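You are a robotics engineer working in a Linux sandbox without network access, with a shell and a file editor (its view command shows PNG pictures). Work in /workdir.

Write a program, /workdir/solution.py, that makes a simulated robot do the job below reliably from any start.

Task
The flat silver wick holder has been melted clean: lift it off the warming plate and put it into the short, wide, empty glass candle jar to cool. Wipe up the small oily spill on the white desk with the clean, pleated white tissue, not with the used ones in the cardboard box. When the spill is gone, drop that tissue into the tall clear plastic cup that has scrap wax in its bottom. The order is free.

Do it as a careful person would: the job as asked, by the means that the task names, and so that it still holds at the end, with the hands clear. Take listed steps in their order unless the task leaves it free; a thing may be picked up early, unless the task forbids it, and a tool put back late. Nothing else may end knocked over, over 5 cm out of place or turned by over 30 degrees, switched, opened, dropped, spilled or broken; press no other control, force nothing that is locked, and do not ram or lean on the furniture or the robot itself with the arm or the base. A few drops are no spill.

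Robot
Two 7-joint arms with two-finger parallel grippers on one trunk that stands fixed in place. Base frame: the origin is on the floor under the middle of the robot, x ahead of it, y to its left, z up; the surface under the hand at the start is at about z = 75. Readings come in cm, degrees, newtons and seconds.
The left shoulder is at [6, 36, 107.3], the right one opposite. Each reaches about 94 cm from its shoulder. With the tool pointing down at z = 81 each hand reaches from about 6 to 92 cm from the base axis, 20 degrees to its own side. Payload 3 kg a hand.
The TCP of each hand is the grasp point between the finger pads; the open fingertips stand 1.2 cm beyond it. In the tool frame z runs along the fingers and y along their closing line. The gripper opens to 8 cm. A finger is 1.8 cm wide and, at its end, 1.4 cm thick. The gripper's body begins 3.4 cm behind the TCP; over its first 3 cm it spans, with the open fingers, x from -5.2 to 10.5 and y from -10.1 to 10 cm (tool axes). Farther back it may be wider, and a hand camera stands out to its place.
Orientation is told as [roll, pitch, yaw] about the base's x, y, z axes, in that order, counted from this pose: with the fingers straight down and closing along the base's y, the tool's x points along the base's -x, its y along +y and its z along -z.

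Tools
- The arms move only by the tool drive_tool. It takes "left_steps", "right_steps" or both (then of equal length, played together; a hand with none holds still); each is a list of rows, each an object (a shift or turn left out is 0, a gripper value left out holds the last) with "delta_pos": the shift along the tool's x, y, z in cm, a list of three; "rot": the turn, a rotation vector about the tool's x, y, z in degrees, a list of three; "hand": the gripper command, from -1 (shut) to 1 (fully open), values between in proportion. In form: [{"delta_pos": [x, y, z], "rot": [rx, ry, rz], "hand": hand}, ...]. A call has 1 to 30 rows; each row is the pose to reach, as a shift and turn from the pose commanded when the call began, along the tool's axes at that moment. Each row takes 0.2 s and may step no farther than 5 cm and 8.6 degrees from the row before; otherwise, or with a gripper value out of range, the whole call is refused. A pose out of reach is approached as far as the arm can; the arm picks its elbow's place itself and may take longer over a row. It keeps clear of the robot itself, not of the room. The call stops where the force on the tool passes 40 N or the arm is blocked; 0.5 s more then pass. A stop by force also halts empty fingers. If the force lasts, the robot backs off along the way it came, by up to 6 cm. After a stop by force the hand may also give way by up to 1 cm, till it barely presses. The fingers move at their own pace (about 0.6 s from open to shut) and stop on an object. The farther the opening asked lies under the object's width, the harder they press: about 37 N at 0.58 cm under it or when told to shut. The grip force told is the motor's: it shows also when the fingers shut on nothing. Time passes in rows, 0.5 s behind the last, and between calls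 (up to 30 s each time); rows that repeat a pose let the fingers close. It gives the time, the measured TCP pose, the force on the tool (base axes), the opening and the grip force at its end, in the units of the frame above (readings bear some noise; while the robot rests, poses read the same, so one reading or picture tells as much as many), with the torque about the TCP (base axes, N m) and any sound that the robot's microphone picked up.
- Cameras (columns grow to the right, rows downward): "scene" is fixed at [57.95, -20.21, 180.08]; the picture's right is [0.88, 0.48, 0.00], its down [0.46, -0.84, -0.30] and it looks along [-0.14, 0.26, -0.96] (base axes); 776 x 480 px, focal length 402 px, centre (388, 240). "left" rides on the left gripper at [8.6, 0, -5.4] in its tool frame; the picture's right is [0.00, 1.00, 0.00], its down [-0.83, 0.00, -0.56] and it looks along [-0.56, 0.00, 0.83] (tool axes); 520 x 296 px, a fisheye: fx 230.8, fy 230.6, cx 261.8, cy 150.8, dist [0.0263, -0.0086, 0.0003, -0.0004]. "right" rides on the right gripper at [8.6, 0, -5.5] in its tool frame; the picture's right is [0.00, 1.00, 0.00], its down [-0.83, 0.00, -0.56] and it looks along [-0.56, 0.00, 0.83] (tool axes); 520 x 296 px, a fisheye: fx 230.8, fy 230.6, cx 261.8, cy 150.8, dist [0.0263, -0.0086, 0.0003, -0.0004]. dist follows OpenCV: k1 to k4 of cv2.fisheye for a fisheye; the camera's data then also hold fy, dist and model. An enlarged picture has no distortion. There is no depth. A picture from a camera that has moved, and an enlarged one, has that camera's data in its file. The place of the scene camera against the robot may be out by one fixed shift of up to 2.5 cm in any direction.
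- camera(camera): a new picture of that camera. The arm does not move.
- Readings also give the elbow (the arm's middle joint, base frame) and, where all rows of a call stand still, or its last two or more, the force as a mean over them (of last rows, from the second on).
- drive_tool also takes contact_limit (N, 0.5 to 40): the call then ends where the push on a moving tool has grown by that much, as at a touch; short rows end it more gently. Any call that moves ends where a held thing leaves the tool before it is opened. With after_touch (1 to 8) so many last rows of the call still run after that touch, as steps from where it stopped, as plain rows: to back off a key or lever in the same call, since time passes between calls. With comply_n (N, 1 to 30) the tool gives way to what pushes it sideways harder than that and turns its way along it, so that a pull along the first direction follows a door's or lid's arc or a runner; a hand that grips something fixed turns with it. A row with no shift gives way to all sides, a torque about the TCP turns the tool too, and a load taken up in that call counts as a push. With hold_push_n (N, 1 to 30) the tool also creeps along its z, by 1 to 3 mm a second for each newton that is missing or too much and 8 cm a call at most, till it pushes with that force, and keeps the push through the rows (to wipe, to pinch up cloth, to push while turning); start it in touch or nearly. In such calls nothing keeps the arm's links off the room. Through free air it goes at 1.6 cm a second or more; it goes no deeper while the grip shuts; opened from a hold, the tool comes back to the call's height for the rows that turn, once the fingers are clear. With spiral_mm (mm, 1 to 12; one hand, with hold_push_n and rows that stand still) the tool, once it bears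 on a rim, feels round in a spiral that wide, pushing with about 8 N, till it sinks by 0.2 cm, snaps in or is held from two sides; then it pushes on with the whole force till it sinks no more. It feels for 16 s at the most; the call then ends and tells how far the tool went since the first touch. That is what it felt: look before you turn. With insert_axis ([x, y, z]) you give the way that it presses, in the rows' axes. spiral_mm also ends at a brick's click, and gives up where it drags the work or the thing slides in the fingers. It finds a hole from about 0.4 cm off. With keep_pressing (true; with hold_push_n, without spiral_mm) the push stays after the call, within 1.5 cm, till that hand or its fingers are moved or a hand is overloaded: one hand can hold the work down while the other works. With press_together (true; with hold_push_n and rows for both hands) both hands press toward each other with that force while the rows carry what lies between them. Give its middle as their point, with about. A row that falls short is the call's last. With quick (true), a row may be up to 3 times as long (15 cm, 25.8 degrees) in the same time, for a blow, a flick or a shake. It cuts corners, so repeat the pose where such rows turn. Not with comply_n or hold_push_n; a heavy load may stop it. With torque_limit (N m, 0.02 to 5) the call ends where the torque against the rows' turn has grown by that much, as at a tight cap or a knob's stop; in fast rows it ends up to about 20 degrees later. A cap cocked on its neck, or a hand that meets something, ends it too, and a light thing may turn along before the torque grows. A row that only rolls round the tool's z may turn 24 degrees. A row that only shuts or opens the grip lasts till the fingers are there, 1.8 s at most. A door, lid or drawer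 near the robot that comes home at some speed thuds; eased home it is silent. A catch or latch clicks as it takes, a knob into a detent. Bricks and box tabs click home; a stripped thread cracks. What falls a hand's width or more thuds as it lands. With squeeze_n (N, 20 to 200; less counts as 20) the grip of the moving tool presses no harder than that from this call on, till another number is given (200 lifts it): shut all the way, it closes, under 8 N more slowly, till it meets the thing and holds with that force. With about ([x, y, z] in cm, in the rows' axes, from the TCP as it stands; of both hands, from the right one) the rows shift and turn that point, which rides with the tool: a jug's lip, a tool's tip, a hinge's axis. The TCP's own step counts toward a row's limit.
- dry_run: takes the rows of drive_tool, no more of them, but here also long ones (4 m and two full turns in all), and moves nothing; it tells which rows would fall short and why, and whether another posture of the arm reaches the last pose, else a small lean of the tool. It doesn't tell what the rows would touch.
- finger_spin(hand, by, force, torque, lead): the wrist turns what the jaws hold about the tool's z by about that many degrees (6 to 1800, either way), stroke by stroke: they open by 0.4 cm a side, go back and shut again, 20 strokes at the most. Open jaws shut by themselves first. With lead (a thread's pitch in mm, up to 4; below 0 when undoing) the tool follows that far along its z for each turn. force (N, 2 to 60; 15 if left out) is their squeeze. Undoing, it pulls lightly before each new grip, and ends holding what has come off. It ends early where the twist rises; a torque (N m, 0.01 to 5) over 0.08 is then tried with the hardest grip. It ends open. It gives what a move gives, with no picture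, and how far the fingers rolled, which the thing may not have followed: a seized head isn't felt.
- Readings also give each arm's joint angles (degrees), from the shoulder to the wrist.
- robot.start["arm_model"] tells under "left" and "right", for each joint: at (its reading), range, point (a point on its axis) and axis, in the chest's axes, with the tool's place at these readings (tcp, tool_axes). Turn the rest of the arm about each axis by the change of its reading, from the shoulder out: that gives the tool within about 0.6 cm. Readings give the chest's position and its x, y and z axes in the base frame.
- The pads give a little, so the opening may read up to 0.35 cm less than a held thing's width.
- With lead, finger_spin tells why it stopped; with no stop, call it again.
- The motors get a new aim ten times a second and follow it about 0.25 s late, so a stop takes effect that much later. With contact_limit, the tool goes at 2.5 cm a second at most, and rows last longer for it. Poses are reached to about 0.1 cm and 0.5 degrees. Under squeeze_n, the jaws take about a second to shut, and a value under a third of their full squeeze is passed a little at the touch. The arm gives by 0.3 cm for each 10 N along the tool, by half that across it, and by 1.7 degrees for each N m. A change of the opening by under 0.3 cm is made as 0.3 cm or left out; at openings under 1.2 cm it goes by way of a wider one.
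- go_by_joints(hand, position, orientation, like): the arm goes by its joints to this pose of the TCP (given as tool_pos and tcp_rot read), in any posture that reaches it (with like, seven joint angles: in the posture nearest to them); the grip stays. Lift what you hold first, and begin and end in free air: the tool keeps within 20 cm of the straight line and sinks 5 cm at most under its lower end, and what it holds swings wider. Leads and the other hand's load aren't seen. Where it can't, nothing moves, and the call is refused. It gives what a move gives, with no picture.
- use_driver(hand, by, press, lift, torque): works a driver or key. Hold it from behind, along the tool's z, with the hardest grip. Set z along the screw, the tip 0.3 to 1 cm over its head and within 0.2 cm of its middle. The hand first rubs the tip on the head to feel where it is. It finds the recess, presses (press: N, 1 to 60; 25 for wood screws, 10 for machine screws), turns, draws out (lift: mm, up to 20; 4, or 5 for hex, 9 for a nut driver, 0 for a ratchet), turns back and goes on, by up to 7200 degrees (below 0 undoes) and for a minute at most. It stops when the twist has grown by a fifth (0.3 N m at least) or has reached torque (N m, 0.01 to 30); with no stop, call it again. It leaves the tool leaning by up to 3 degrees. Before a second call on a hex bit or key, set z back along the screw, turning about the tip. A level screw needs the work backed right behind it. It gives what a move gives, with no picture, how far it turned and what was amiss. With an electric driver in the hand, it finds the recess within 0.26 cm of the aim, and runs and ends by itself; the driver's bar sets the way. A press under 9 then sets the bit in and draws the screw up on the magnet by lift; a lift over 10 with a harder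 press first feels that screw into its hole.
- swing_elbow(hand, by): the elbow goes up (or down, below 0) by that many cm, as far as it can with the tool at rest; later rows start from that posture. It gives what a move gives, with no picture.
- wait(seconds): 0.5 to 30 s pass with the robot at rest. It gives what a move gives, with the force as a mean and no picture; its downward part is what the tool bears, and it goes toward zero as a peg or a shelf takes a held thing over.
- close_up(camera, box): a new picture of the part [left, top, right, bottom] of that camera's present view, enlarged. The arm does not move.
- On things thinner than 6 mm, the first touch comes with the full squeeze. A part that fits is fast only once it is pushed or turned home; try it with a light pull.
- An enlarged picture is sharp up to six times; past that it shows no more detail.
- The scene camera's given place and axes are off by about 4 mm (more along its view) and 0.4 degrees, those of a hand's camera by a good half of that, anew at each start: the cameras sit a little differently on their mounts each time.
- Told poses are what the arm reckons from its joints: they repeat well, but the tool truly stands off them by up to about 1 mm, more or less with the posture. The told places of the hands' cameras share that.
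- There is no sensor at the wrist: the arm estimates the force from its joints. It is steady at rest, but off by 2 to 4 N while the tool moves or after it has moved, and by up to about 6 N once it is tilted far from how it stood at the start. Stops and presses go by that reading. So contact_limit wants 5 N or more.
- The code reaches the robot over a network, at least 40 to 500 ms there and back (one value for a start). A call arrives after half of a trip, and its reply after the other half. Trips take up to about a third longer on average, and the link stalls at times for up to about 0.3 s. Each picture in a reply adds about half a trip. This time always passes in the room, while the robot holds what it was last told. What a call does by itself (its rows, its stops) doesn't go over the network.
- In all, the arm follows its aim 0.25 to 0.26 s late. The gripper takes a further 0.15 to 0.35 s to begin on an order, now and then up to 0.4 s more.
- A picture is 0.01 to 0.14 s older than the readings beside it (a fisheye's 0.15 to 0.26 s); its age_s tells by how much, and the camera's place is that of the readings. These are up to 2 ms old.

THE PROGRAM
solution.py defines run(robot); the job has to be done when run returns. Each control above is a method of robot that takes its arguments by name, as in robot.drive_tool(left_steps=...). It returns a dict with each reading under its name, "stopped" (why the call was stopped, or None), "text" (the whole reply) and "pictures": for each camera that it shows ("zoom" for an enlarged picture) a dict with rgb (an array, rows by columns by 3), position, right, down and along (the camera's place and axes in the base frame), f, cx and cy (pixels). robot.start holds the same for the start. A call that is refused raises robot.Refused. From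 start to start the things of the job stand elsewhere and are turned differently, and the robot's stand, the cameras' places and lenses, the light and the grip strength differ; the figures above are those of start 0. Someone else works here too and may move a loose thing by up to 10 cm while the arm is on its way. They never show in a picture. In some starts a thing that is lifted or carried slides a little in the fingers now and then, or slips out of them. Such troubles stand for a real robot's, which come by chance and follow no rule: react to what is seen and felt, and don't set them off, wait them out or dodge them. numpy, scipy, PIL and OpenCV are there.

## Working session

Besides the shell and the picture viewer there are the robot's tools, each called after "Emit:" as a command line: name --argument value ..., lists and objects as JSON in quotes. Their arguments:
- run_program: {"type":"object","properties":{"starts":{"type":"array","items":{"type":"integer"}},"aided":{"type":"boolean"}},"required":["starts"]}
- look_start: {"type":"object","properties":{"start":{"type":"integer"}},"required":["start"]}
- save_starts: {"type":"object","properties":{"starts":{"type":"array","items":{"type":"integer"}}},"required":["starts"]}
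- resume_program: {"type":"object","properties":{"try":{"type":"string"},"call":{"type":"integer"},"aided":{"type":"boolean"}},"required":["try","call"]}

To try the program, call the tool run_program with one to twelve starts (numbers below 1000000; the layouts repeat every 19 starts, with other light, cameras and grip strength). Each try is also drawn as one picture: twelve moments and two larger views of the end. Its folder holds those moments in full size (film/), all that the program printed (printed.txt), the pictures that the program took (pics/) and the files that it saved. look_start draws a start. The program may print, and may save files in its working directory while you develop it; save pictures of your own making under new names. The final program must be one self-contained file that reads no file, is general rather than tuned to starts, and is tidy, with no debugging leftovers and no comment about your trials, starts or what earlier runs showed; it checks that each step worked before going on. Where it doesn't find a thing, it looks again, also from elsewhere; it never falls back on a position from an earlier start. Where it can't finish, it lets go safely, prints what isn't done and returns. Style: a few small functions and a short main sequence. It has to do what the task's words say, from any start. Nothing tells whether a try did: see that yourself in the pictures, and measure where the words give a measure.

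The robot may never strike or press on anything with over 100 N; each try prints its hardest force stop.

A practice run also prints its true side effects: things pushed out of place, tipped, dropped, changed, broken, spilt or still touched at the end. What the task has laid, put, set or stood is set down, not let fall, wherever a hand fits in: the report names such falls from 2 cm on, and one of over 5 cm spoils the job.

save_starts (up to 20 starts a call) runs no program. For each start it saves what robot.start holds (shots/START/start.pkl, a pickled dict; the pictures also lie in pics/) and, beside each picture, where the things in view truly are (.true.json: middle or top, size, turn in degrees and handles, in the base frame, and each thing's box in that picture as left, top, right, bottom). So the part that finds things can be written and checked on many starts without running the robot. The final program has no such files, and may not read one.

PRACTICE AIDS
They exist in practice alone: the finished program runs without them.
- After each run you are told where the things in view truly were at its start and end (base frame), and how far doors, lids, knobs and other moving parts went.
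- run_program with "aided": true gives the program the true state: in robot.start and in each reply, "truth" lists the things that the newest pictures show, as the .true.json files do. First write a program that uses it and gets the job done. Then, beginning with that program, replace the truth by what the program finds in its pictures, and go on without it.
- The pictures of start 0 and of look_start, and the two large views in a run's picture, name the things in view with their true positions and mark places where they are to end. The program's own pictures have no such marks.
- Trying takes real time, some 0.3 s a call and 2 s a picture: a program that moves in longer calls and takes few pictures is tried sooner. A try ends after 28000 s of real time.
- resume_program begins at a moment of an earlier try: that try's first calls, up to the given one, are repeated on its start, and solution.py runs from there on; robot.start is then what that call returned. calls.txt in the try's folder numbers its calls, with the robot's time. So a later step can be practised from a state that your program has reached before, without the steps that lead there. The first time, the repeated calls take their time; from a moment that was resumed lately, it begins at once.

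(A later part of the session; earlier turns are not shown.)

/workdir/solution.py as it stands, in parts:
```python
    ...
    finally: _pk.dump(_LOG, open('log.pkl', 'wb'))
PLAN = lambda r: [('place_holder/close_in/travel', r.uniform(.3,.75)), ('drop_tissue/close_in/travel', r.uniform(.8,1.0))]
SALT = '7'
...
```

View /workdir/runs/025_start5/film.png

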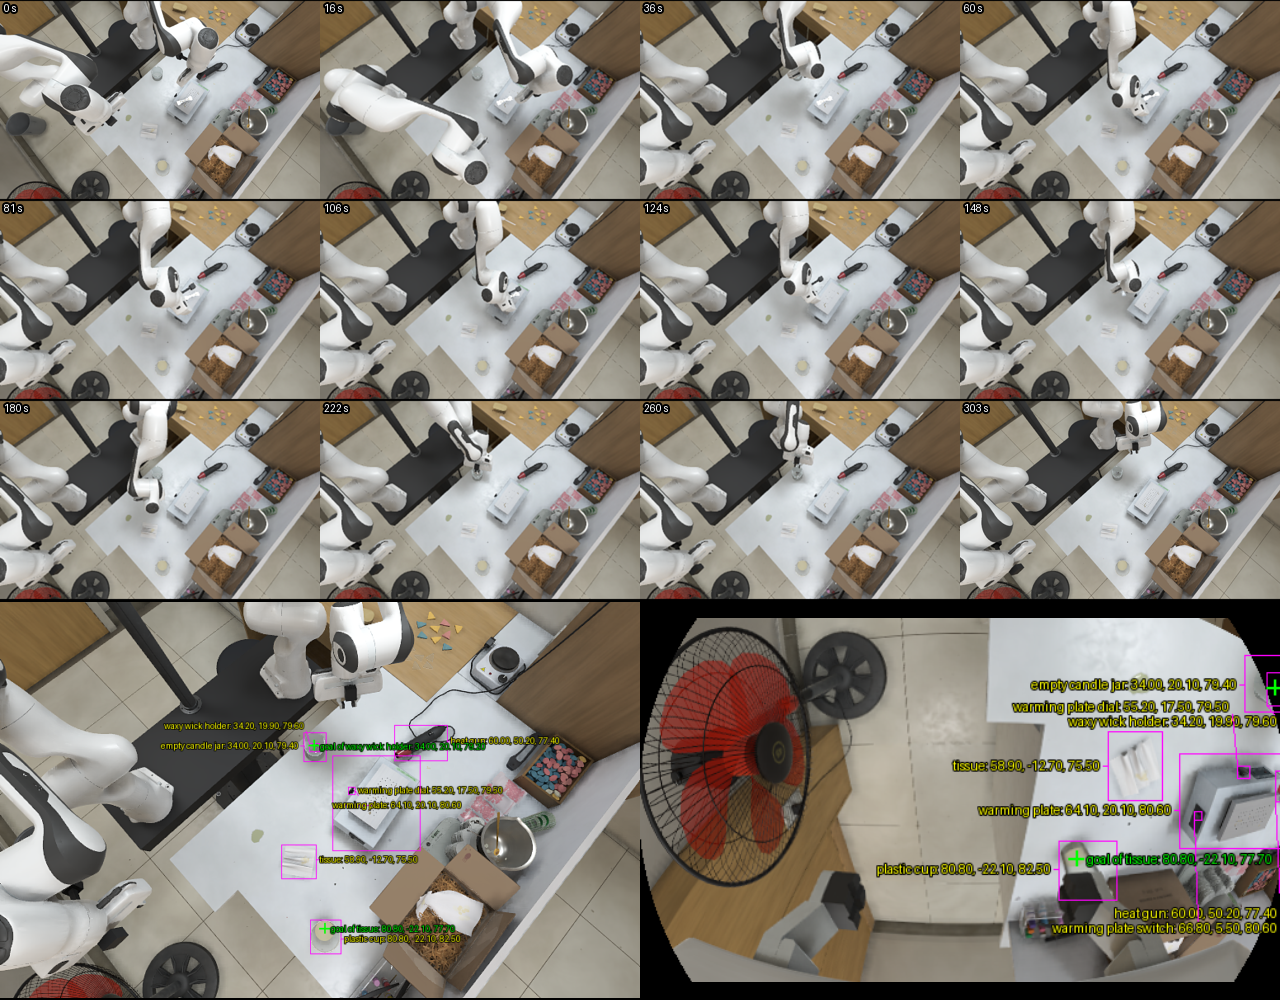

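```bash
cd /workdir && grep -Ev 'match |picture|jar_contents' runs/025_start5/log.txt | sed 's/achieve\///; s/place_holder\///' | awk '$1>=125' | grep -E '^[0-9]+ ' | awk '$1>=125' | cut -c1-230 | sed -n '1,12p'; echo ...; grep -E '^[0-9]+ [0-9]+s' runs/025_start5/log.txt | awk '$1>=126' | cut -c1-200 | sed -n '1,8p;$p'; sed -n '126,127p;345,348p' runs/025_start5/calls.txt | cut -c1-300
```

```text
125 224s place_holder left 1  [33.96, 20.23, 83.02] [  0 -30 -60] w 2.16 0.1 F [3 0 8]  
126 229s place_holder left 8  [33.42, 21.08, 89.7] [  0 -30 -60] w 2.32 0.0 F [2 0 0]  
127 holder_in_jar/seek/look/choose dry: left hand would fall short: row 2, 3, 4 (row 2: joint 5, 6 at its end (1 is at the shoulder); short by 0.5 cm and 6.0 degrees; ano
128 holder_in_jar/seek/look/choose dry: left hand would fall short: row 2, 3, 4 (row 2: joint 5, 6 at its end (1 is at the shoulder); short by 0.5 cm and 5.0 degrees; ano
129 holder_in_jar/seek/look/choose dry: left hand would fall short: row 2, 3, 4 (row 2: joint 5, 6, 7 at its end (1 is at the shoulder); short by 0.6 cm and 8.0 degrees; 
130 holder_in_jar/seek/look/choose dry: left hand would fall short: row 2, 3, 4 (row 2: joint 5, 6 at its end (1 is at the shoulder); short by 0.4 cm and 5.0 degrees; ano
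131 holder_in_jar/seek/look/choose dry: left hand would fall short: row 2, 3, 4, 5 (row 2: joint 6, 7 at its end (1 is at the shoulder); short by 0.3 cm and 5.0 degrees; 
132 holder_in_jar/seek/look/choose dry: left hand would fall short: row 3, 4, 5 (row 3: joint 5, 6 at its end (1 is at the shoulder); short by 1.2 cm and 21.0 degrees; an
133 holder_in_jar/seek/look/choose dry: left hand would fall short: row 2, 3, 4, 5, 6 (row 2: joint 6, 7 at its end (1 is at the shoulder); short by 0.2 cm and 4.0 degree
134 holder_in_jar/seek/look/choose dry: left hand would fall short: row 3, 4, 5, 6, 7 (row 3: joint 5, 6 at its end (1 is at the shoulder); short by 0.6 cm and 14.0 degre
135 holder_in_jar/seek/look/choose dry: left hand would fall short: row 2, 3, 4, 5, 6, 7 (row 2: joint 6, 7 at its end (1 is at the shoulder); short by 0.2 cm and 4.0 deg
136 holder_in_jar/seek/look/choose dry: left hand would fall short: row 2, 3, 4, 5, 6, 7, 8 (row 2: joint 6, 7 at its end (1 is at the shoulder); short by 0.2 cm and 5.0 
...
126 229s achieve/place_holder left 8  [33.42, 21.08, 89.7] [  0 -30 -60] w 2.32 0.0 F [2 0 0]  
368 280s achieve/spill_gone/look/travel/travel left 14  [36.22, 27.49, 99.74] [  0 -23 -46] w 2.32 0.0 F [ 2 -1  0]  
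370 281s achieve/spill_gone/look/travel/travel left 8  [36.34, 27.58, 99.77] [  0 -23 -46] w 2.32 0.2 F [ 0 -1  1]  
372 282s achieve/spill_gone/look/travel/travel left 8  [36.4, 27.82, 99.85] [  0 -23 -45] w 2.32 0.0 F [ 1 -2  0]  
374 284s achieve/spill_gone/look/travel/travel left 8  [36.51, 28.02, 99.85] [  0 -23 -45] w 2.32 0.0 F [ 2 -3  0]  
376 285s achieve/spill_gone/look/travel/travel left 8  [36.63, 28.14, 99.85] [  0 -23 -44] w 2.32 0.0 F [ 1 -2  1]  
378 286s achieve/spill_gone/look/travel/travel left 8  [36.67, 28.36, 99.95] [  0 -23 -44] w 2.32 0.1 F [ 1 -2  0]  
380 287s achieve/spill_gone/look/travel/travel left 8  [36.76, 28.56, 99.94] [  1 -23 -43] w 2.32 0.1 F [ 1 -1  0]  
401 302s achieve/withdraw/travel left 8  [38.14, 31.15, 100.34] [  1 -23 -36] w 2.32 0.1 F [ 1 -1  0]  
126 222.3 s wait
127 223.6 s drive_tool
345 273.2 s dry_run
346 273.4 s dry_run
347 273.7 s dry_run
348 273.8 s dry_run
```

```bash
cd /workdir && wc -l main.py && sed -n 1,400p main.py
```

```text
787 main.py
"""Puts the wick holder into the jar, wipes up the spill and drops the tissue into the cup.

Lengths are in cm and angles in degrees. A place in the plan view is a complex number, x + iy.
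A pose of a hand is [x, y, z, yaw, pitch]; a pitch above 0 raises the side with the camera.
"""
from collections import namedtuple

import cv2
import numpy as np
from scipy import ndimage
from scipy.spatial.transform import Rotation

DESK, JAR_FLOOR, JAR_RIM, WAX, CUP_RIM, HOUSING, PLATE_TOP, FLAP = 75.0, 75.7, 83.8, 77.5, 90.0, 83.0, 86.2, 97.4
WORK_CENTRE, WORK_HALF = 62 + 5j, 48
ATTEMPTS = 12

Found = namedtuple("Found", "place angle score z", defaults=[DESK])


class Trouble(Exception):
    """A step has not worked."""


def unit(angle):
    return np.exp(1j * np.radians(angle))


def xyz(place, z):
    return np.stack(np.broadcast_arrays(np.real(place), np.imag(place), z), -1)


def rotation(yaw, pitch):
    return Rotation.from_euler("xyz", [0, pitch, yaw], degrees=True).as_matrix()


# ---------------------------------------------------------------- pictures

def project(pic, points):
    """The pixels of a hand's fisheye picture on which points fall."""
    ray = points - pic["position"]
    x, y = ray @ pic["right"], ray @ pic["down"]
    r = np.hypot(x, y) + 1e-9
    angle = np.arctan2(r, ray @ pic["along"])
    scale = angle * np.polyval([*pic["dist"][::-1], 1], angle ** 2) / r
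    return np.stack([pic["cx"] + pic["f"] * x * scale, pic["cy"] + pic["fy"] * y * scale], -1)


def prepare(pic, opening):
    """Adds to a picture its log colours, taken against the desk's white, and the part that is free of the hand."""
    row, column = np.indices(pic["rgb"].shape[:2])
    x, y = np.abs(column - pic["cx"]) / pic["f"], (row - pic["cy"]) / pic["f"]
    fingers = (y > 0.22) & (x > 0.047 * opening - 0.04) & (x < 0.06 * opening + y - 0.09)
    free = (np.hypot(x, y) < 1.08) & (y < 0.62 - 0.2 * x) & ~fingers
    pic = dict(pic, tone=np.log(pic["rgb"] + np.float32(12)), free=np.uint8(free))
    tone, seen = Grid(WORK_CENTRE, 35, 0.5).view(pic, DESK)
    shown = tone[seen] if seen.any() else pic["tone"][free]
    return dict(pic, tone=pic["tone"] - np.median(shown[shown.mean(-1) >= np.median(shown.mean(-1))], 0))


def without(pic, things):
    """The picture with the parts blanked that these sets of points cover."""
    free = pic["free"].copy()
    for points in things:
        cv2.fillConvexPoly(free, cv2.convexHull(np.int32(project(pic, points))), 0)
    return dict(pic, free=free)


class Grid:
    """A level square of cells onto which pictures are drawn."""

    def __init__(self, centre, half, cell):
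        steps = np.arange(-round(half / cell), round(half / cell) + 1) * cell
        self.centre, self.cell, self.places = centre, cell, centre + steps[:, None] + 1j * steps

    def view(self, pic, z):
        """The picture's colours at height z, and the cells that it shows."""
        pixels = np.float32(project(pic, xyz(self.places, z)) - 0.5)
        seen = cv2.erode(cv2.remap(pic["free"], pixels, None, cv2.INTER_NEAREST), np.ones((5, 5), np.uint8))
        return cv2.remap(pic["tone"], pixels, None, cv2.INTER_LINEAR, borderMode=cv2.BORDER_REPLICATE), seen > 0

    def mean(self, pics, z, measure):
        """A measure of the colours at height z, averaged over the pictures; cells that few show count less."""
        views = [self.view(pic, z) for pic in pics]
        return sum(measure(tone) * seen for tone, seen in views) / (sum(seen for _, seen in views) + 0.5)

    def blur(self, values, sigma):
        return cv2.GaussianBlur(np.float32(values), (0, 0), sigma / self.cell)

    def ring_mean(self, values, inner, outer):
        distance = np.abs(Grid(0, outer, self.cell).places)
        ring = (distance >= inner) & (distance <= outer)
        return cv2.filter2D(np.float32(values), -1, np.float32(ring / ring.sum()))

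    def lookup(self, values, places):
        index = (places - self.places[0, 0]) / self.cell
        return ndimage.map_coordinates(values, [index.real, index.imag], order=1)

    def best(self, scores, within=np.inf):
        scores = np.where(np.abs(self.places - self.centre) <= within, scores, -1)
        return Found(self.places.flat[scores.argmax()], 0, scores.max())


def edges(tone, soft=0.01):
    """Edges as complex numbers: twice the angle of the normal, and a size that levels off at 1."""
    smooth = cv2.GaussianBlur(tone, (0, 0), 0.8)
    squared = (((cv2.Sobel(smooth, -1, 0, 1) + 1j * cv2.Sobel(smooth, -1, 1, 0)) / 8) ** 2).mean(-1)
    return squared / (np.abs(squared) + soft ** 2)


# ---------------------------------------------------------------- things with a known outline

def outline(*lines):
    """Points along polylines, each with the edge that is to be seen there."""
    parts = []
    for line in lines:
        for a, b in zip(line[:-1], line[1:]):
            n = max(1, round(abs(b - a) / 0.1))
            parts.append([a + (b - a) * (np.arange(n) + 0.5) / n, np.full(n, -((b - a) / abs(b - a)) ** 2)])
    return np.hstack(parts)


def circle(radius, centre=0, corners=40):
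    return centre + radius * unit(np.linspace(0, 360, corners + 1))


def rectangle(length, width):
    return (length * np.array([1, -1, -1, 1, 1]) + 1j * width * np.array([1, 1, -1, -1, 1])) / 2


def mirrored(*quarter):
    quarter = np.array(quarter)
    return quarter, -quarter, quarter.conj(), -quarter.conj()


# A shape is a list of (height, outline, weight); the holder's heights count from what it lies on.
JAR = [(JAR_RIM, outline(circle(3.9)), 2), (DESK + 0.2, outline(circle(3.7)), 1)]
CUP = [(CUP_RIM, outline(circle(4.15)), 2), (WAX, outline(circle(3.15)), 1)]
PLATE = [(PLATE_TOP, outline(rectangle(20.3, 10.8)), 2), (HOUSING, outline(rectangle(28.2, 15.8)), 1)]
BOX = [(FLAP, outline(rectangle(8.3, 22.6)), 2), (DESK, outline([4.2 - 11.4j, 4.2 + 11.4j]), 1)]
HOLDER = [(0.8, outline(*mirrored(0.66j, 0.8 + 0.69j, 1.6 + 0.78j, 2.4 + 0.92j, 3.15 + 1.12j)), 3),
          (0.25, outline(*mirrored(3.15 + 1.12j, 4.15 + 1.45j, 5 + 1.45j, 5.17 + 0.75j, 5.25)), 3),
          (0.8, outline(*(circle(0.29, along, 9) for along in (-1.85, 0, 1.85))), 2)]


def agreement(field, line, angle, cell):
    """For each cell: how well a field of edges agrees with an outline that is turned by angle and laid there."""
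    spots, normals = line[0] * unit(angle) / cell, line[1] * unit(2 * angle) / line.shape[1]
    reach = int(np.abs(spots).max()) + 2
    kernel = np.zeros((2 * reach + 1,) * 2, complex)
    for corner in (0, 1, 1j, 1 + 1j):
        cells = np.floor(spots.real) + 1j * np.floor(spots.imag) + corner
        share = (1 - np.abs((spots - cells).real)) * (1 - np.abs((spots - cells).imag))
        np.add.at(kernel, (reach + np.int32(cells.real), reach + np.int32(cells.imag)), normals * share)
    return sum(cv2.filter2D(np.float32(part(field)), -1, np.float32(part(kernel)), borderType=cv2.BORDER_CONSTANT)
               for part in (np.real, np.imag))


def match(shape, pics, near, within, cell, angles=(0,), base=0.0, soft=0.01, possible=np.isfinite):
    """Where, and how turned, a shape fits the pictures best, among the possible places within a distance of one."""
    grid = Grid(near, within + max(np.abs(line[0]).max() for _, line, _ in shape) + 1, cell)
    total = sum(weight for _, _, weight in shape)
    parts = [(grid.mean(pics, base + z, lambda tone: edges(tone, soft)) * weight / total, line) for z, line, weight in shape]
    open_to_it = possible(grid.places)
    fits = (grid.best(open_to_it * sum(agreement(field, line, angle, cell) for field, line in parts), within)
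            ._replace(angle=angle, z=base) for angle in angles)
    return max(fits, key=lambda found: found.score)


def find_jar(pic, near):
    return match(JAR, [pic], near, 12, 0.1)


def find_cup(pic, near):
    return match(CUP, [pic], near, 12, 0.1)


def find_holder(pics, near, within, room):
    """The holder as it lies on the plate, or on a part of the desk that was free at first."""
    views = (pics, PLATE_TOP, room.on_plate), ([room.bare(pic) for pic in pics], DESK, room.was_free)
    fits = (match(HOLDER, seen, near, within, 0.1 if within < 20 else 0.2, range(0, 180, 3), z, 0.015, possible)
            for seen, z, possible in views)
    return max(fits, key=lambda found: found.score)


# ---------------------------------------------------------------- things without one

def whitish(grid, tone):
    smooth = grid.blur(tone, 0.4)
    return (smooth.mean(-1) > -0.55) & (np.ptp(smooth, axis=-1) < 0.1)


def against_desk(grid, tone):
    """The colours taken against those of the bare desk around each cell."""
    desk = np.float32(whitish(grid, tone))[..., None] + 1e-4
    return tone - grid.blur(tone * desk, 8) / grid.blur(desk, 8)[..., None]


def texture(grid, tone, soft):
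    """The strength of the fine edges, without the slopes of shadows."""
    return np.abs(edges(tone - grid.blur(tone, 0.8), soft))


def paper(grid, tone, fresh):
    """How much each cell looks like the tissue: creased, and a little warmer than the desk or, once used, darker."""
    smooth = grid.blur(against_desk(grid, tone), 0.3)
    shade, warmth = smooth.mean(-1), smooth[..., 0] - smooth[..., 2]
    grey = grid.blur((shade > (-0.45 if fresh else -1.2)) & (np.ptp(smooth, axis=-1) < 0.17), 0.7) > 0.9
    tint = np.maximum(warmth / 0.02, 0 if fresh else -shade / 0.15 - 1)
    return grey * tint.clip(0, 1) * grid.blur(texture(grid, tone, 0.005), 0.5)


def find_tissue(pics, near, within, room, fresh=False):
    """The middle of the tissue, and the direction of its pleats."""
    grid, pics = Grid(near, within + 10, 0.25), [room.bare(pic) for pic in pics]
    likeness = grid.mean(pics, DESK + 0.5, lambda tone: paper(grid, tone, fresh)) * room.on_desk(grid.places)
    busy = grid.mean(pics, DESK + 0.5, lambda tone: np.abs(edges(tone, 0.03)))
    found = grid.best(grid.blur(grid.ring_mean(likeness, 0, 4.5) - 0.7 * grid.ring_mean(busy, 8, 10), 1), within)
    creases = grid.mean(pics, DESK + 0.5, edges)[np.abs(grid.places - found.place) < 4].sum()
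    return found._replace(angle=np.degrees(np.angle(-creases)) / 2)


def oil(grid, tone):
    """How yellow-green each cell is."""
    red, green, blue = np.moveaxis(against_desk(grid, tone), -1, 0)
    return np.minimum(green - blue, 3 * (green - red) + 0.15)


def find_spill(pics, room):
    """A yellow-green patch with bare desk all round it."""
    grid, pics = Grid(WORK_CENTRE, WORK_HALF, 0.3), [room.bare(pic) for pic in pics]
    oily = grid.mean(pics, DESK, lambda tone: oil(grid, tone))
    tinted = grid.mean(pics, DESK, lambda tone: np.ptp(against_desk(grid, tone), axis=-1))
    return grid.best((grid.ring_mean(oily, 0, 1.2) - 2 * grid.ring_mean(tinted, 4, 6)) * room.on_desk(grid.places))


def oily_cells(pic, near, room):
    """The places around a place that show oil."""
    grid = Grid(near, 8, 0.1)
    tone, seen = grid.view(room.bare(pic), DESK)
    distance, seen = np.abs(grid.places - near), seen & room.on_desk(grid.places)
    if seen[distance < 2].mean() < 0.9:
        raise Trouble("the place of the spill is hidden")
    amount = grid.blur(oil(grid, tone), 0.15)
    return grid.places[seen & (distance < 6) & (amount > np.median(amount[seen]) + 0.05)]


def jar_contents(pic, jar):
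    """Seen from above: the share of edges in the middle of the jar's floor, which is smooth while it is empty."""
    grid = Grid(jar, 3, 0.1)
    tone, _ = grid.view(pic, JAR_FLOOR)
    return np.abs(edges(grid.blur(tone, 0.15)))[np.abs(grid.places - jar) < 1.6].mean()


def cup_contents(pic, cup):
    """Seen from above: the shares of the wax and of the cup's rim that the used tissue covers."""
    grid = Grid(cup, 5, 0.1)
    distance = np.abs(grid.places - cup)
    wax, rim = (seen & (tone.mean(-1) < -0.4) & (np.ptp(tone, axis=-1) < 0.2)
                for tone, seen in (grid.view(pic, z) for z in (WAX, CUP_RIM)))
    return wax[distance < 3.1].mean(), rim[np.abs(distance - 4.3) < 0.6].mean()


# ---------------------------------------------------------------- the desk and what stands on it

def solid(found, plan, top):
    """Points on the walls and the top of an upright thing with this plan view."""
    rim = outline(plan)[0][::10]
    places = found.place + unit(found.angle) * np.r_[rim, rim * 0.7, rim * 0.35]
    return np.vstack([xyz(places, z) for z in np.arange(top, DESK - 3, -4).clip(DESK)])


class Room:
    """What was last seen where."""

    def __init__(self, pics, first):
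        self.first = first or self
        self.plate = match(PLATE, pics, WORK_CENTRE, WORK_HALF, 0.4, range(0, 180, 3))
        self.box = match(BOX, pics, WORK_CENTRE, WORK_HALF, 0.4, range(-90, 90, 3))
        self.jar = match(JAR, pics, WORK_CENTRE, WORK_HALF, 0.25)
        self.cup = match(CUP, pics, WORK_CENTRE, WORK_HALF, 0.25)
        self.map_desk(pics)
        self.tissue = find_tissue(pics, WORK_CENTRE, WORK_HALF, self, fresh=True)
        self.spill = find_spill(pics, self)

    def map_desk(self, pics):
        """Finds how far within the white desk's border each place lies, and what lies there."""
        grid = self.grid = Grid(WORK_CENTRE, WORK_HALF + 15, 0.5)
        labels, _ = ndimage.label(grid.blur(grid.mean(pics, DESK, lambda tone: whitish(grid, tone)), 1) > 0.4)
        desk = labels == 1 + np.bincount(labels.ravel())[1:].argmax()
        widened = ndimage.binary_fill_holes(ndimage.distance_transform_edt(~desk, grid.cell) <= 5)
        self.inset = ndimage.distance_transform_edt(widened, grid.cell) - 5
        dark = grid.mean(pics, DESK + 3, lambda tone: tone.mean(-1) < -0.9) > 0.5
        self.clutter = xyz(grid.places[dark & (self.inset > 3)][::3], DESK + 6.5)
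        self.busy = grid.blur(grid.mean(map(self.bare, pics), DESK, lambda tone: texture(grid, tone, 0.02)), 2)

    def on_desk(self, places):
        return self.grid.lookup(self.inset, places) > 1.5

    def was_free(self, places):
        return self.on_desk(places) & (self.grid.lookup(self.first.busy, places) < 0.17)

    def solids(self):
        return dict(jar=solid(self.jar, circle(4.2), JAR_RIM), cup=solid(self.cup, circle(4.3), CUP_RIM),
                    plate=np.vstack([solid(self.plate, rectangle(21.5, 12), PLATE_TOP),
                                     solid(self.plate, rectangle(29.5, 18.5), HOUSING)]),
                    box=solid(self.box, np.r_[rectangle(26, 23) + 8.7], FLAP))

    def bare(self, pic):
        """The picture without the things that stand on the desk."""
        return without(pic, self.solids().values())

    def on_plate(self, places):
        local = (places - self.plate.place) / unit(self.plate.angle)
        return (np.abs(local.real) < 11) & (np.abs(local.imag) < 6)

    def update(self, pic):
        """Follows the jar and the cup where a picture shows them elsewhere, and tells whether it does."""
        moved = False
        for name, shape in (("jar", JAR), ("cup", CUP)):
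            place = getattr(self, name).place
            seen = match(shape, [pic], place, 12, 0.2)
            if seen.score > 0.36 and abs(seen.place - place) > 1.5:
                setattr(self, name, seen)
                moved = True
        return moved

    def clearance(self, hand, poses, ignore=None):
        """The least distance between the things and a hand that goes through these poses."""
        points = np.vstack([self.clutter] + [points for name, points in self.solids().items() if name != ignore])
        least = 10
        for pose in poses:
            local = (points[np.linalg.norm(points - pose[:3], axis=1) < 35] - pose[:3]) @ tool_axes(pose)
            low, high = hand.boxes(pose).transpose(1, 0, 2)[:, :, None]
            least = np.linalg.norm(np.maximum(low - local, local - high).clip(0), axis=-1).min(initial=least)
        return least


# ---------------------------------------------------------------- the hands

# Points and boxes (low corner, high corner) in the tool's frame.
CAMERA, CAMERA_LEAN = (8.6, 0, -5.4), 34
FINGERTIP, HELD_END = (0, 0, 1.2), (4.5, 0, 5.4)
HAND_BOXES = [((-2.6, -10.4, -15.5), (2.6, 10.4, -3.4)), ((-5.2, -4, -8), (0, 4, -4.3)),
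              ((0, -3.5, -10.5), (11, 3.5, -4.5)), ((-5, -5, -28), (5, 5, -9))]
WRIST_BOX = np.array(((-8, -8, -28), (8, 8, -15)))
WRIST_BACK, WRIST_ASIDE, ARM_LENGTH = 20.7, 8.8, 71.3
LOAD_BOXES = {None: [], "holder": [((1, -1.5, 2), (5, 1.5, 6))], "tissue": [((-3, -3, 0), (3, 3, 5))]}
STEEP, UPENDED = 38, -30  # the pitches at which the holder is taken, and stood in the jar
TIGHT = 0.4  # the least clearance that is ever accepted
LEAST_WIDTH = {"holder": 0.8, "tissue": 0.06}


def tool_axes(pose):
    return rotation(pose[3], pose[4]) * [-1, 1, -1]


def pose_with(point, at, yaw, pitch):
    """The pose that brings a point of the tool to a point of the room."""
    pose = np.array([0, 0, 0, yaw, pitch], float)
    pose[:3] = at - tool_axes(pose) @ point
    return pose


def pose_to_see(target, distance, lean, yaw, above=0):
    """The pose whose camera sees a point at a lean from the vertical, by an angle above the picture's middle."""
    return pose_with(CAMERA, target + distance * rotation(yaw, -lean)[:, 2], yaw, CAMERA_LEAN - lean - above)


def raised(pose, by):
    return pose + [0, 0, by, 0, 0]


def shifted(pose, by):
    return pose + [by.real, by.imag, 0, 0, 0]


def along(corners, step, turn):
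    """Poses from the first corner through the others, no farther apart than a step and a turn."""
    poses = []
    for a, b in zip(corners[:-1], corners[1:]):
        count = int(np.ceil(max(np.linalg.norm((b - a)[:3]) / step, np.linalg.norm((b - a)[3:]) / turn)))
        poses += [a + (b - a) * (k + 1) / count for k in range(count)]
    return poses or [corners[-1]]


def touching(place, z, yaw, pitch):
    """The pose in which the lowest part of the fingertips stands on a place."""
    return pose_with(np.add(FINGERTIP, (-0.9 * np.sign(pitch), 0, 0)), xyz(place, z), yaw, pitch)


def holder_grasps(holder):
    """The poses that take the holder by its edges, a little off its middle, with the fingertips on the surface."""
    yaws = sorted((holder.angle + 180 * k for k in (-2, -1, 0)), key=lambda yaw: abs(yaw + 60))
    return [touching(holder.place + 1.6 * unit(yaw), holder.z, yaw, STEEP) for yaw in yaws[:2]]


def strokes(cells, heading):
    """A path that begins beside the oily cells, crosses their middle and then covers them in lanes."""
    local = cells / unit(heading)
    ends = np.array([local.real.min() - 2, local.real.max() + 2])
```

```bash
cd /workdir && sed -n 400,820p main.py
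```

```text
    ends = np.array([local.real.min() - 2, local.real.max() + 2])
    lanes = np.linspace(local.imag.min() - 0.5, local.imag.max() + 0.5, int(np.ptp(local.imag)) + 3)
    lanes = np.roll(lanes, -(len(lanes) // 2))
    path = [ends[::(-1) ** k] + 1j * lane for k, lane in enumerate(lanes)]
    return np.r_[path[0][0] - 3.5, np.ravel(path)] * unit(heading)


class Hand:
    def __init__(self, robot, side, sign, yaws):
        self.robot, self.side, self.yaws = robot, side, yaws
        self.shoulder, self.rest = np.array([6, 36 * sign, 107]), np.array([45, 48 * sign, 115, 0, 0])
        self.pose, self.load, self.taken_at, self.lost_at = np.zeros(5), None, None, None
        self.note(robot.start)

    def note(self, reply):
        angles = reply[self.side + "_tcp_rot"]
        yaw = self.pose[3] + (angles[2] - self.pose[3] + 180) % 360 - 180
        self.pose = np.r_[reply[self.side + "_tool_pos"], yaw, angles[1]]
        self.axes = Rotation.from_euler("xyz", angles, degrees=True).as_matrix() * [-1, 1, -1]
        self.width = reply[self.side + "_grip_width"]
        return reply

    def place(self):
        return complex(*self.pose[:2])

    def boxes(self, pose):
        """The hand, its load and the wrist, which stands out toward the shoulder."""
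        toward = (self.shoulder - pose[:3]) @ tool_axes(pose) * [1, 1, 0]
        return np.array([*HAND_BOXES, *LOAD_BOXES[self.load], WRIST_BOX + 8 * toward / np.linalg.norm(toward)])

    def over(self, pose, z):
        """The pose lifted to a height at least, and drawn toward the shoulder where the arm would be too short."""
        pose = raised(pose, max(0, z - pose[2]))
        while True:
            toward = self.shoulder - pose[:3]
            local = toward @ tool_axes(pose)
            if np.hypot(np.hypot(*local[:2]) - WRIST_ASIDE, local[2] + WRIST_BACK) < ARM_LENGTH:
                return pose
            pose[:2] += 0.2 * toward[:2] / np.hypot(*toward[:2])

    def yaws_from(self, liked, step=15):
        """The yaws that the wrist can take, beginning at the one liked best."""
        return sorted(range(self.yaws[0], self.yaws[1] + 1, step), key=lambda yaw: abs(yaw - liked))

    def steps(self, poses):
        turns = [Rotation.from_matrix(self.axes.T @ tool_axes(pose)).as_rotvec(degrees=True) for pose in poses]
        return {self.side + "_steps": [dict(delta_pos=((pose - self.pose)[:3] @ self.axes).tolist(), rot=turn.tolist())
                                       for pose, turn in zip(poses, turns)]}

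    def reaches(self, corners):
        poses = along([self.pose, *corners], 30, 45)
        return len(poses) <= 30 and "every row is in reach" in self.robot.dry_run(**self.steps(poses))["text"]

    def drive(self, poses, level=False, **options):
        """Runs through the poses, or level with where it is, and tells why it stopped if it did."""
        for first in range(0, len(poses), 24):
            part = [raised(pose, (self.pose[2] - pose[2]) * level) for pose in poses[first:first + 24]]
            stopped = self.note(self.robot.drive_tool(**self.steps(part), **options))["stopped"]
            if stopped and self.load:
                self.note(self.robot.wait(seconds=1))
            self.check_load()
            if stopped:
                return stopped
        return None

    def move(self, *corners, step=None):
        stopped = self.drive(along([self.pose, *corners], step or (3 if self.load else 4.5), 6 if self.load else 7))
        if stopped or np.linalg.norm((self.pose - corners[-1])[:3]) > 1.5:
            raise Trouble(f"the {self.side} hand did not get there ({stopped or 'out of reach'})")

    def rise(self, by):
        self.move(self.over(self.pose, self.pose[2] + by), step=1)

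    def lower(self, pose, step):
        """Goes gently to a pose, and tells whether it touched something on the way."""
        return bool(self.drive(along([self.pose, pose], step, 2), contact_limit=6))

    def touch_down(self, pose, early):
        """Feels for the surface on which the hand or its load is to stand, up to a distance above a pose."""
        touched = self.lower(raised(pose, 1), 0.5) or self.lower(raised(pose, -1.2), 0.15)
        if not touched or self.pose[2] > pose[2] + early:
            raise Trouble("the surface is not at the height expected")

    def grip(self, width, **options):
        self.note(self.robot.drive_tool(**{self.side + "_steps": [dict(hand=width / 4 - 1)]}, **options))

    def take(self, name, **options):
        self.grip(0, **options)
        self.load, self.taken_at = name, self.pose
        self.check_load()

    def release(self, width):
        self.load, self.lost_at = None, self.place()
        self.grip(width)

    def check_load(self):
        if self.load and self.width < LEAST_WIDTH[self.load]:
            name, self.load, self.lost_at = self.load, None, self.place()
            raise Trouble(f"the {name} is not in the fingers")

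    def picture(self):
        self.note(self.robot.wait(seconds=0.5))
        self.check_load()
        return prepare(self.robot.camera(camera=self.side)["pictures"][self.side], self.width)


# ---------------------------------------------------------------- the job

class Job:
    def __init__(self, robot):
        self.robot, self.room, self.first_room, self.surveys = robot, None, None, 0
        self.left, self.right = Hand(robot, "left", 1, (-225, 60)), Hand(robot, "right", -1, (-60, 180))
        self.oil, self.on_rim = None, False

    def survey(self):
        """Looks over the desk with both hands, each time from other places."""
        shift, yaw = [(0, 0), (4, 20), (-4, -20)][self.surveys % 3]
        self.surveys += 1
        pics = []
        for x, pitch in ((38, 20), (56, 20), (68, 15), (72, -15)):
            for hand, y in ((self.left, 22), (self.right, -20)):
                hand.move(hand.over(hand.pose, 108), np.array([x + shift, y, 110, yaw, pitch]))
                pics.append(hand.picture())
        self.room = Room(pics, self.first_room)
        self.first_room = self.room.first
        for hand, find in ((self.left, find_holder), (self.right, find_tissue)):
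            if hand.lost_at is not None:
                hand.lost_at = find(pics, hand.lost_at, 30, self.room).place

    def route(self, hand, goal):
        """The corners of a way up, across above everything, and down."""
        for height in range(99 if hand.load else 95, 125, 4):
            ends = [hand.over(pose, max(height, min(hand.pose[2], goal[2]))) for pose in (hand.pose, goal)]
            across = [hand.over(pose, 0) for pose in ends[:1] + along(ends, 18, 28)]
            if self.room.clearance(hand, along(across, 4, 15)) > 2.5:
                break
        return [*across, goal]

    def travel(self, hand, goal):
        other = self.right if hand is self.left else self.left
        if goal is not hand.rest and np.linalg.norm(other.pose - other.rest) > 5:
            self.travel(other, other.rest)
        hand.move(*self.route(hand, goal))

    def choose(self, hand, ways, ignore=None, wanted=2.5):
        """Of several ways to do something, each a list of poses, the first that is clear of things and in reach."""
        def in_reach(poses):
            return hand.reaches(self.route(hand, poses[0]) + poses[1:])

        tight = []
        for poses in ways:
            gap = self.room.clearance(hand, along([hand.over(poses[0], poses[0][2] + 15), *poses], 3, 10), ignore)
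            if gap >= wanted and in_reach(poses):
                return poses
            if TIGHT < gap < wanted:
                tight.append((gap, poses))
        for _, poses in sorted(tight, key=lambda way: -way[0]):
            if in_reach(poses):
                return poses
        raise Trouble(f"the {hand.side} hand has no clear way")

    def look(self, hand, target, distance, yaw, lean=0):
        """A picture of a point, past what the hand holds and from as near to the given side as it can get."""
        ways = ([pose_to_see(target, distance + back, lean + more, turned, 0 if hand is self.left and not hand.load else 22)]
                for back, more in ((0, 0), (4, 20), (10, 35)) for turned in hand.yaws_from(yaw, 30))
        self.travel(hand, *self.choose(hand, ways))
        pic = hand.picture()
        self.room.update(pic)
        return pic

    def seek(self, hand, name, target, distance, find, enough):
        """Looks for a thing around a point, from one side after another. Returns it with the picture."""
        yaw = hand.pose[3]
        for turn, lean, back in ((0, 0, 0), (70, 10, 6), (-70, 10, 6)):
            pic = self.look(hand, target, distance + back, yaw + turn, lean)
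            found = find(pic, complex(*target[:2]))
            if found.score > enough:
                return found, pic
        self.room = None
        raise Trouble(f"the {name} is not to be seen")

    def close_in(self, hand, name, place, pose, heights, find, enough, slack=1.5):
        """Comes down toward a pose in stages, and checks at each that the thing is still at its place.

        Returns the shift that the first of these close looks asks for.
        """
        def offset():
            pic = hand.picture()
            seen = find(pic, place)
            if self.room.update(pic) or seen.score < enough or abs(seen.place - place) > slack:
                raise Trouble(f"the {name} is no longer where it was")
            return seen.place - place

        self.travel(hand, hand.over(pose, pose[2] + heights[0]))
        shift = offset()
        for height in heights[1:]:
            if hand.lower(raised(shifted(pose, shift), height), 0.5):
                raise Trouble(f"the hand has met something above the {name}")
            offset()
        return shift

    # ------------------------------------------------------------ the wick holder

    def holder_in_jar(self):
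        self.room.jar, pic = self.seek(self.left, "jar", xyz(self.room.jar.place, JAR_RIM), 22, find_jar, 0.3)
        return self.left.taken_at is not None and not self.left.load and jar_contents(pic, self.room.jar.place) > 0.25

    def pick_holder(self):
        """Takes the holder by its edges, with the hand pitched so that it can later be stood upright."""
        hand, room = self.left, self.room
        if hand.lost_at is None:
            hand.lost_at = room.plate.place

        def find(pic, place):
            return find_holder([pic], place, 14, room)

        hand.grip(5)
        target = xyz(hand.lost_at, PLATE_TOP if room.on_plate(hand.lost_at) else DESK)
        holder, _ = self.seek(hand, "wick holder", target, 25, find, 0.28)
        hand.lost_at = holder.place
        try:
            pose, = self.choose(hand, ([grasp] for grasp in holder_grasps(holder)), wanted=1)
        except Trouble:
            self.slide_holder(holder, find)
            raise Trouble("the wick holder had to be slid into the open") from None
        pose = shifted(pose, self.close_in(hand, "wick holder", holder.place, pose, (8, 2.5), find, 0.2))
        hand.touch_down(pose, 0.7)
        hand.move(raised(hand.pose, 0.05))
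        hand.take("holder", squeeze_n=25)
        hand.rise(4)

    def can_take(self, holder):
        """Whether the holder could be taken if it lay so, clear of the spill and the tissue."""
        hand, room = self.left, self.room
        surface = room.on_plate if holder.z == PLATE_TOP else room.on_desk
        return (surface(holder.place + np.array([-5, 5]) * unit(holder.angle)).all()
                and all(abs(holder.place - thing.place) > 11 for thing in (room.spill, room.tissue))
                and any(room.clearance(hand, [grasp]) > 1.5 and hand.reaches(self.route(hand, grasp))
                        for grasp in holder_grasps(holder)))

    def slide_holder(self, holder, find):
        """Draws a holder that lies too near to something into the open, under the shut fingertips."""
        hand = self.left
        presses = (touching(holder.place + aside * unit(holder.angle), holder.z + 0.8, yaw, pitch)
                   for aside in (0, 2, -2) for pitch in (0, 12, 25, STEEP) for yaw in hand.yaws_from(hand.pose[3]))
        presses = [press for press in presses if self.room.clearance(hand, [press]) > TIGHT][:40]
        slides = (far * unit(heading) for far in range(4, 25, 4) for heading in range(0, 360, 30))
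        ways = ([press, shifted(press, slide)]
                for slide in slides if self.can_take(holder._replace(place=holder.place + slide)) for press in presses)
        start, end = self.choose(hand, ways, wanted=1)
        shift = self.close_in(hand, "wick holder", holder.place, start, (8,), find, 0.2)
        hand.grip(0)
        hand.touch_down(shifted(start, shift), 0.7)
        pressed = raised(hand.pose, -0.35)
        hand.move(pressed, pressed + end - start, step=0.5)
        hand.lost_at = (holder.place + hand.place()) / 2
        hand.rise(4)

    def place_holder(self):
        """Leads the holder end first down the jar's middle, sets that end on the floor and lets it lean."""
        hand = self.left
        if not hand.load:
            self.pick_holder()
        jar = self.room.jar.place
        ways = ([pose_with(HELD_END, xyz(jar - out * unit(yaw), z), yaw, UPENDED) for out, z in ((0.3, JAR_RIM - 2), (1.8, JAR_FLOOR))]
                for yaw in hand.yaws_from(hand.pose[3]))
        entry, floor = self.choose(hand, ways, "jar")
        shift = self.close_in(hand, "jar", jar, entry, (6, 0), find_jar, 0.1)
        hand.touch_down(shifted(floor, shift), 4)
        hand.release(hand.width + 0.8)
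        hand.move(raised(shifted(hand.pose, -unit(floor[3])), 7), step=1)

    # ------------------------------------------------------------ the spill

    def spill_gone(self):
        """Looks for oil where it was last seen; only two clean views count as clean."""
        hand, room = self.right, self.room
        near = room.spill.place if self.oil is None else self.oil.mean()
        for turn in (0, 80 if hand.pose[3] < 60 else -80):
            cells = oily_cells(self.look(hand, xyz(near, DESK), 28, hand.pose[3] + turn), near, room)
            if len(cells) > 3:
                self.oil = cells
                return False
        if self.oil is None:
            self.room = None
            raise Trouble("the spill is not to be seen")
        return True

    def pick_tissue(self):
        """Pinches the tissue up by its middle, across the pleats where there is room for that."""
        hand, room = self.right, self.room
        near = room.tissue.place if hand.lost_at is None else hand.lost_at

        def find(pic, place):
            return find_tissue([pic], place, 13, room)

        hand.grip(6)
        tissue, _ = self.seek(hand, "tissue", xyz(near, DESK), 32, find, 0.18)
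        hand.lost_at = tissue.place
        yaws = sorted(hand.yaws_from(0, 10), key=lambda yaw: abs((yaw - tissue.angle + 90) % 180 - 90))
        ways = ([touching(tissue.place, DESK, yaw, pitch)] for pitch in (0, 20, -15, 35) for yaw in yaws)
        pose, = self.choose(hand, ways, wanted=2)
        pose = shifted(pose, self.close_in(hand, "tissue", tissue.place, pose, (14, 6), find, 0.1, slack=3.5))
        hand.touch_down(pose, 1.2)
        hand.take("tissue")
        hand.rise(8)

    def wipe(self):
        """Sets the tissue down beside the oil and rubs over it, lane by lane."""
        hand = self.right
        if not hand.load:
            self.pick_tissue()
        ways = ([touching(place, DESK, yaw, 0) for place in strokes(self.oil, yaw + side)]
                for yaw in hand.yaws_from(hand.pose[3], 20) for side in (180, 0, 90, -90))
        poses = self.choose(hand, ways)
        self.travel(hand, raised(poses[0], 6))
        hand.touch_down(poses[0], 1.5)
        stopped = hand.drive(along(poses, 1, 5), level=True, hold_push_n=5)
        hand.rise(8)
        if stopped:
            raise Trouble(f"the wiping was stopped ({stopped})")

    # ------------------------------------------------------------ the cup

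    def tissue_in_cup(self):
        hand = self.right
        self.room.cup, pic = self.seek(hand, "cup", xyz(self.room.cup.place, CUP_RIM), 18, find_cup, 0.3)
        wax, rim = cup_contents(pic, self.room.cup.place)
        self.on_rim = wax > 0.05 and rim > 0.1
        return not hand.load and wax > 0.05 and not self.on_rim

    def drop_tissue(self):
        """Pushes the tissue into the cup's mouth, and opens only as wide as the cup allows on the way out."""
        hand = self.right
        if not hand.load and not self.on_rim:
            self.pick_tissue()
        cup = self.room.cup.place
        ways = ([pose_with(FINGERTIP, xyz(cup, CUP_RIM - depth - pitch / 20), yaw, pitch) for depth in (-8.5, 3.5)]
                for pitch in (0, -10, -20) for yaw in hand.yaws_from(15))
        _, pose = self.choose(hand, ways, "cup")
        pose = shifted(pose, self.close_in(hand, "cup", cup, pose, (12, 5, 0), find_cup, 0.1, slack=2.5))
        for height, width in ((1.1, 1.8), (2, 3.6), (4, 7)):
            hand.move(raised(pose, height), step=0.5)
            hand.release(width)
        hand.rise(8)
        hand.grip(0)
        if hand.width > LEAST_WIDTH["tissue"]:
            hand.load = "tissue"

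    # ------------------------------------------------------------ the sequence

    def achieve(self, is_done, act):
        """Acts until a look shows that a part of the job is done, and tells whether it is."""
        for remaining in reversed(range(ATTEMPTS)):
            try:
                if self.room is None:
                    self.survey()
                if is_done():
                    return True
                if remaining:
                    act()
            except (Trouble, self.robot.Refused) as trouble:
                print("Looking again:", trouble)
        return False

    def hands_clear(self):
        return all(np.linalg.norm(hand.pose - hand.rest) < 5 for hand in (self.left, self.right))

    def withdraw(self):
        """Lays back what a hand still holds, and takes both hands away."""
        for hand in (self.left, self.right):
            if hand.load:
                self.travel(hand, raised(hand.taken_at, 6))
                hand.lower(raised(hand.taken_at, -0.5), 0.3)
                hand.release(5)
            self.travel(hand, hand.rest)


def run(robot):
    job = Job(robot)
    cooled = job.achieve(job.holder_in_jar, job.place_holder)
    wiped = job.achieve(job.spill_gone, job.wipe)
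    binned = wiped and job.achieve(job.tissue_in_cup, job.drop_tissue)
    clear = job.achieve(job.hands_clear, job.withdraw)
    for done, what in ((cooled, "the wick holder is not in the jar"), (wiped, "the spill is not wiped up"),
                       (binned, "the tissue is not in the cup"), (clear, "the hands are not clear")):
        if not done:
            print("Not done:", what)
```

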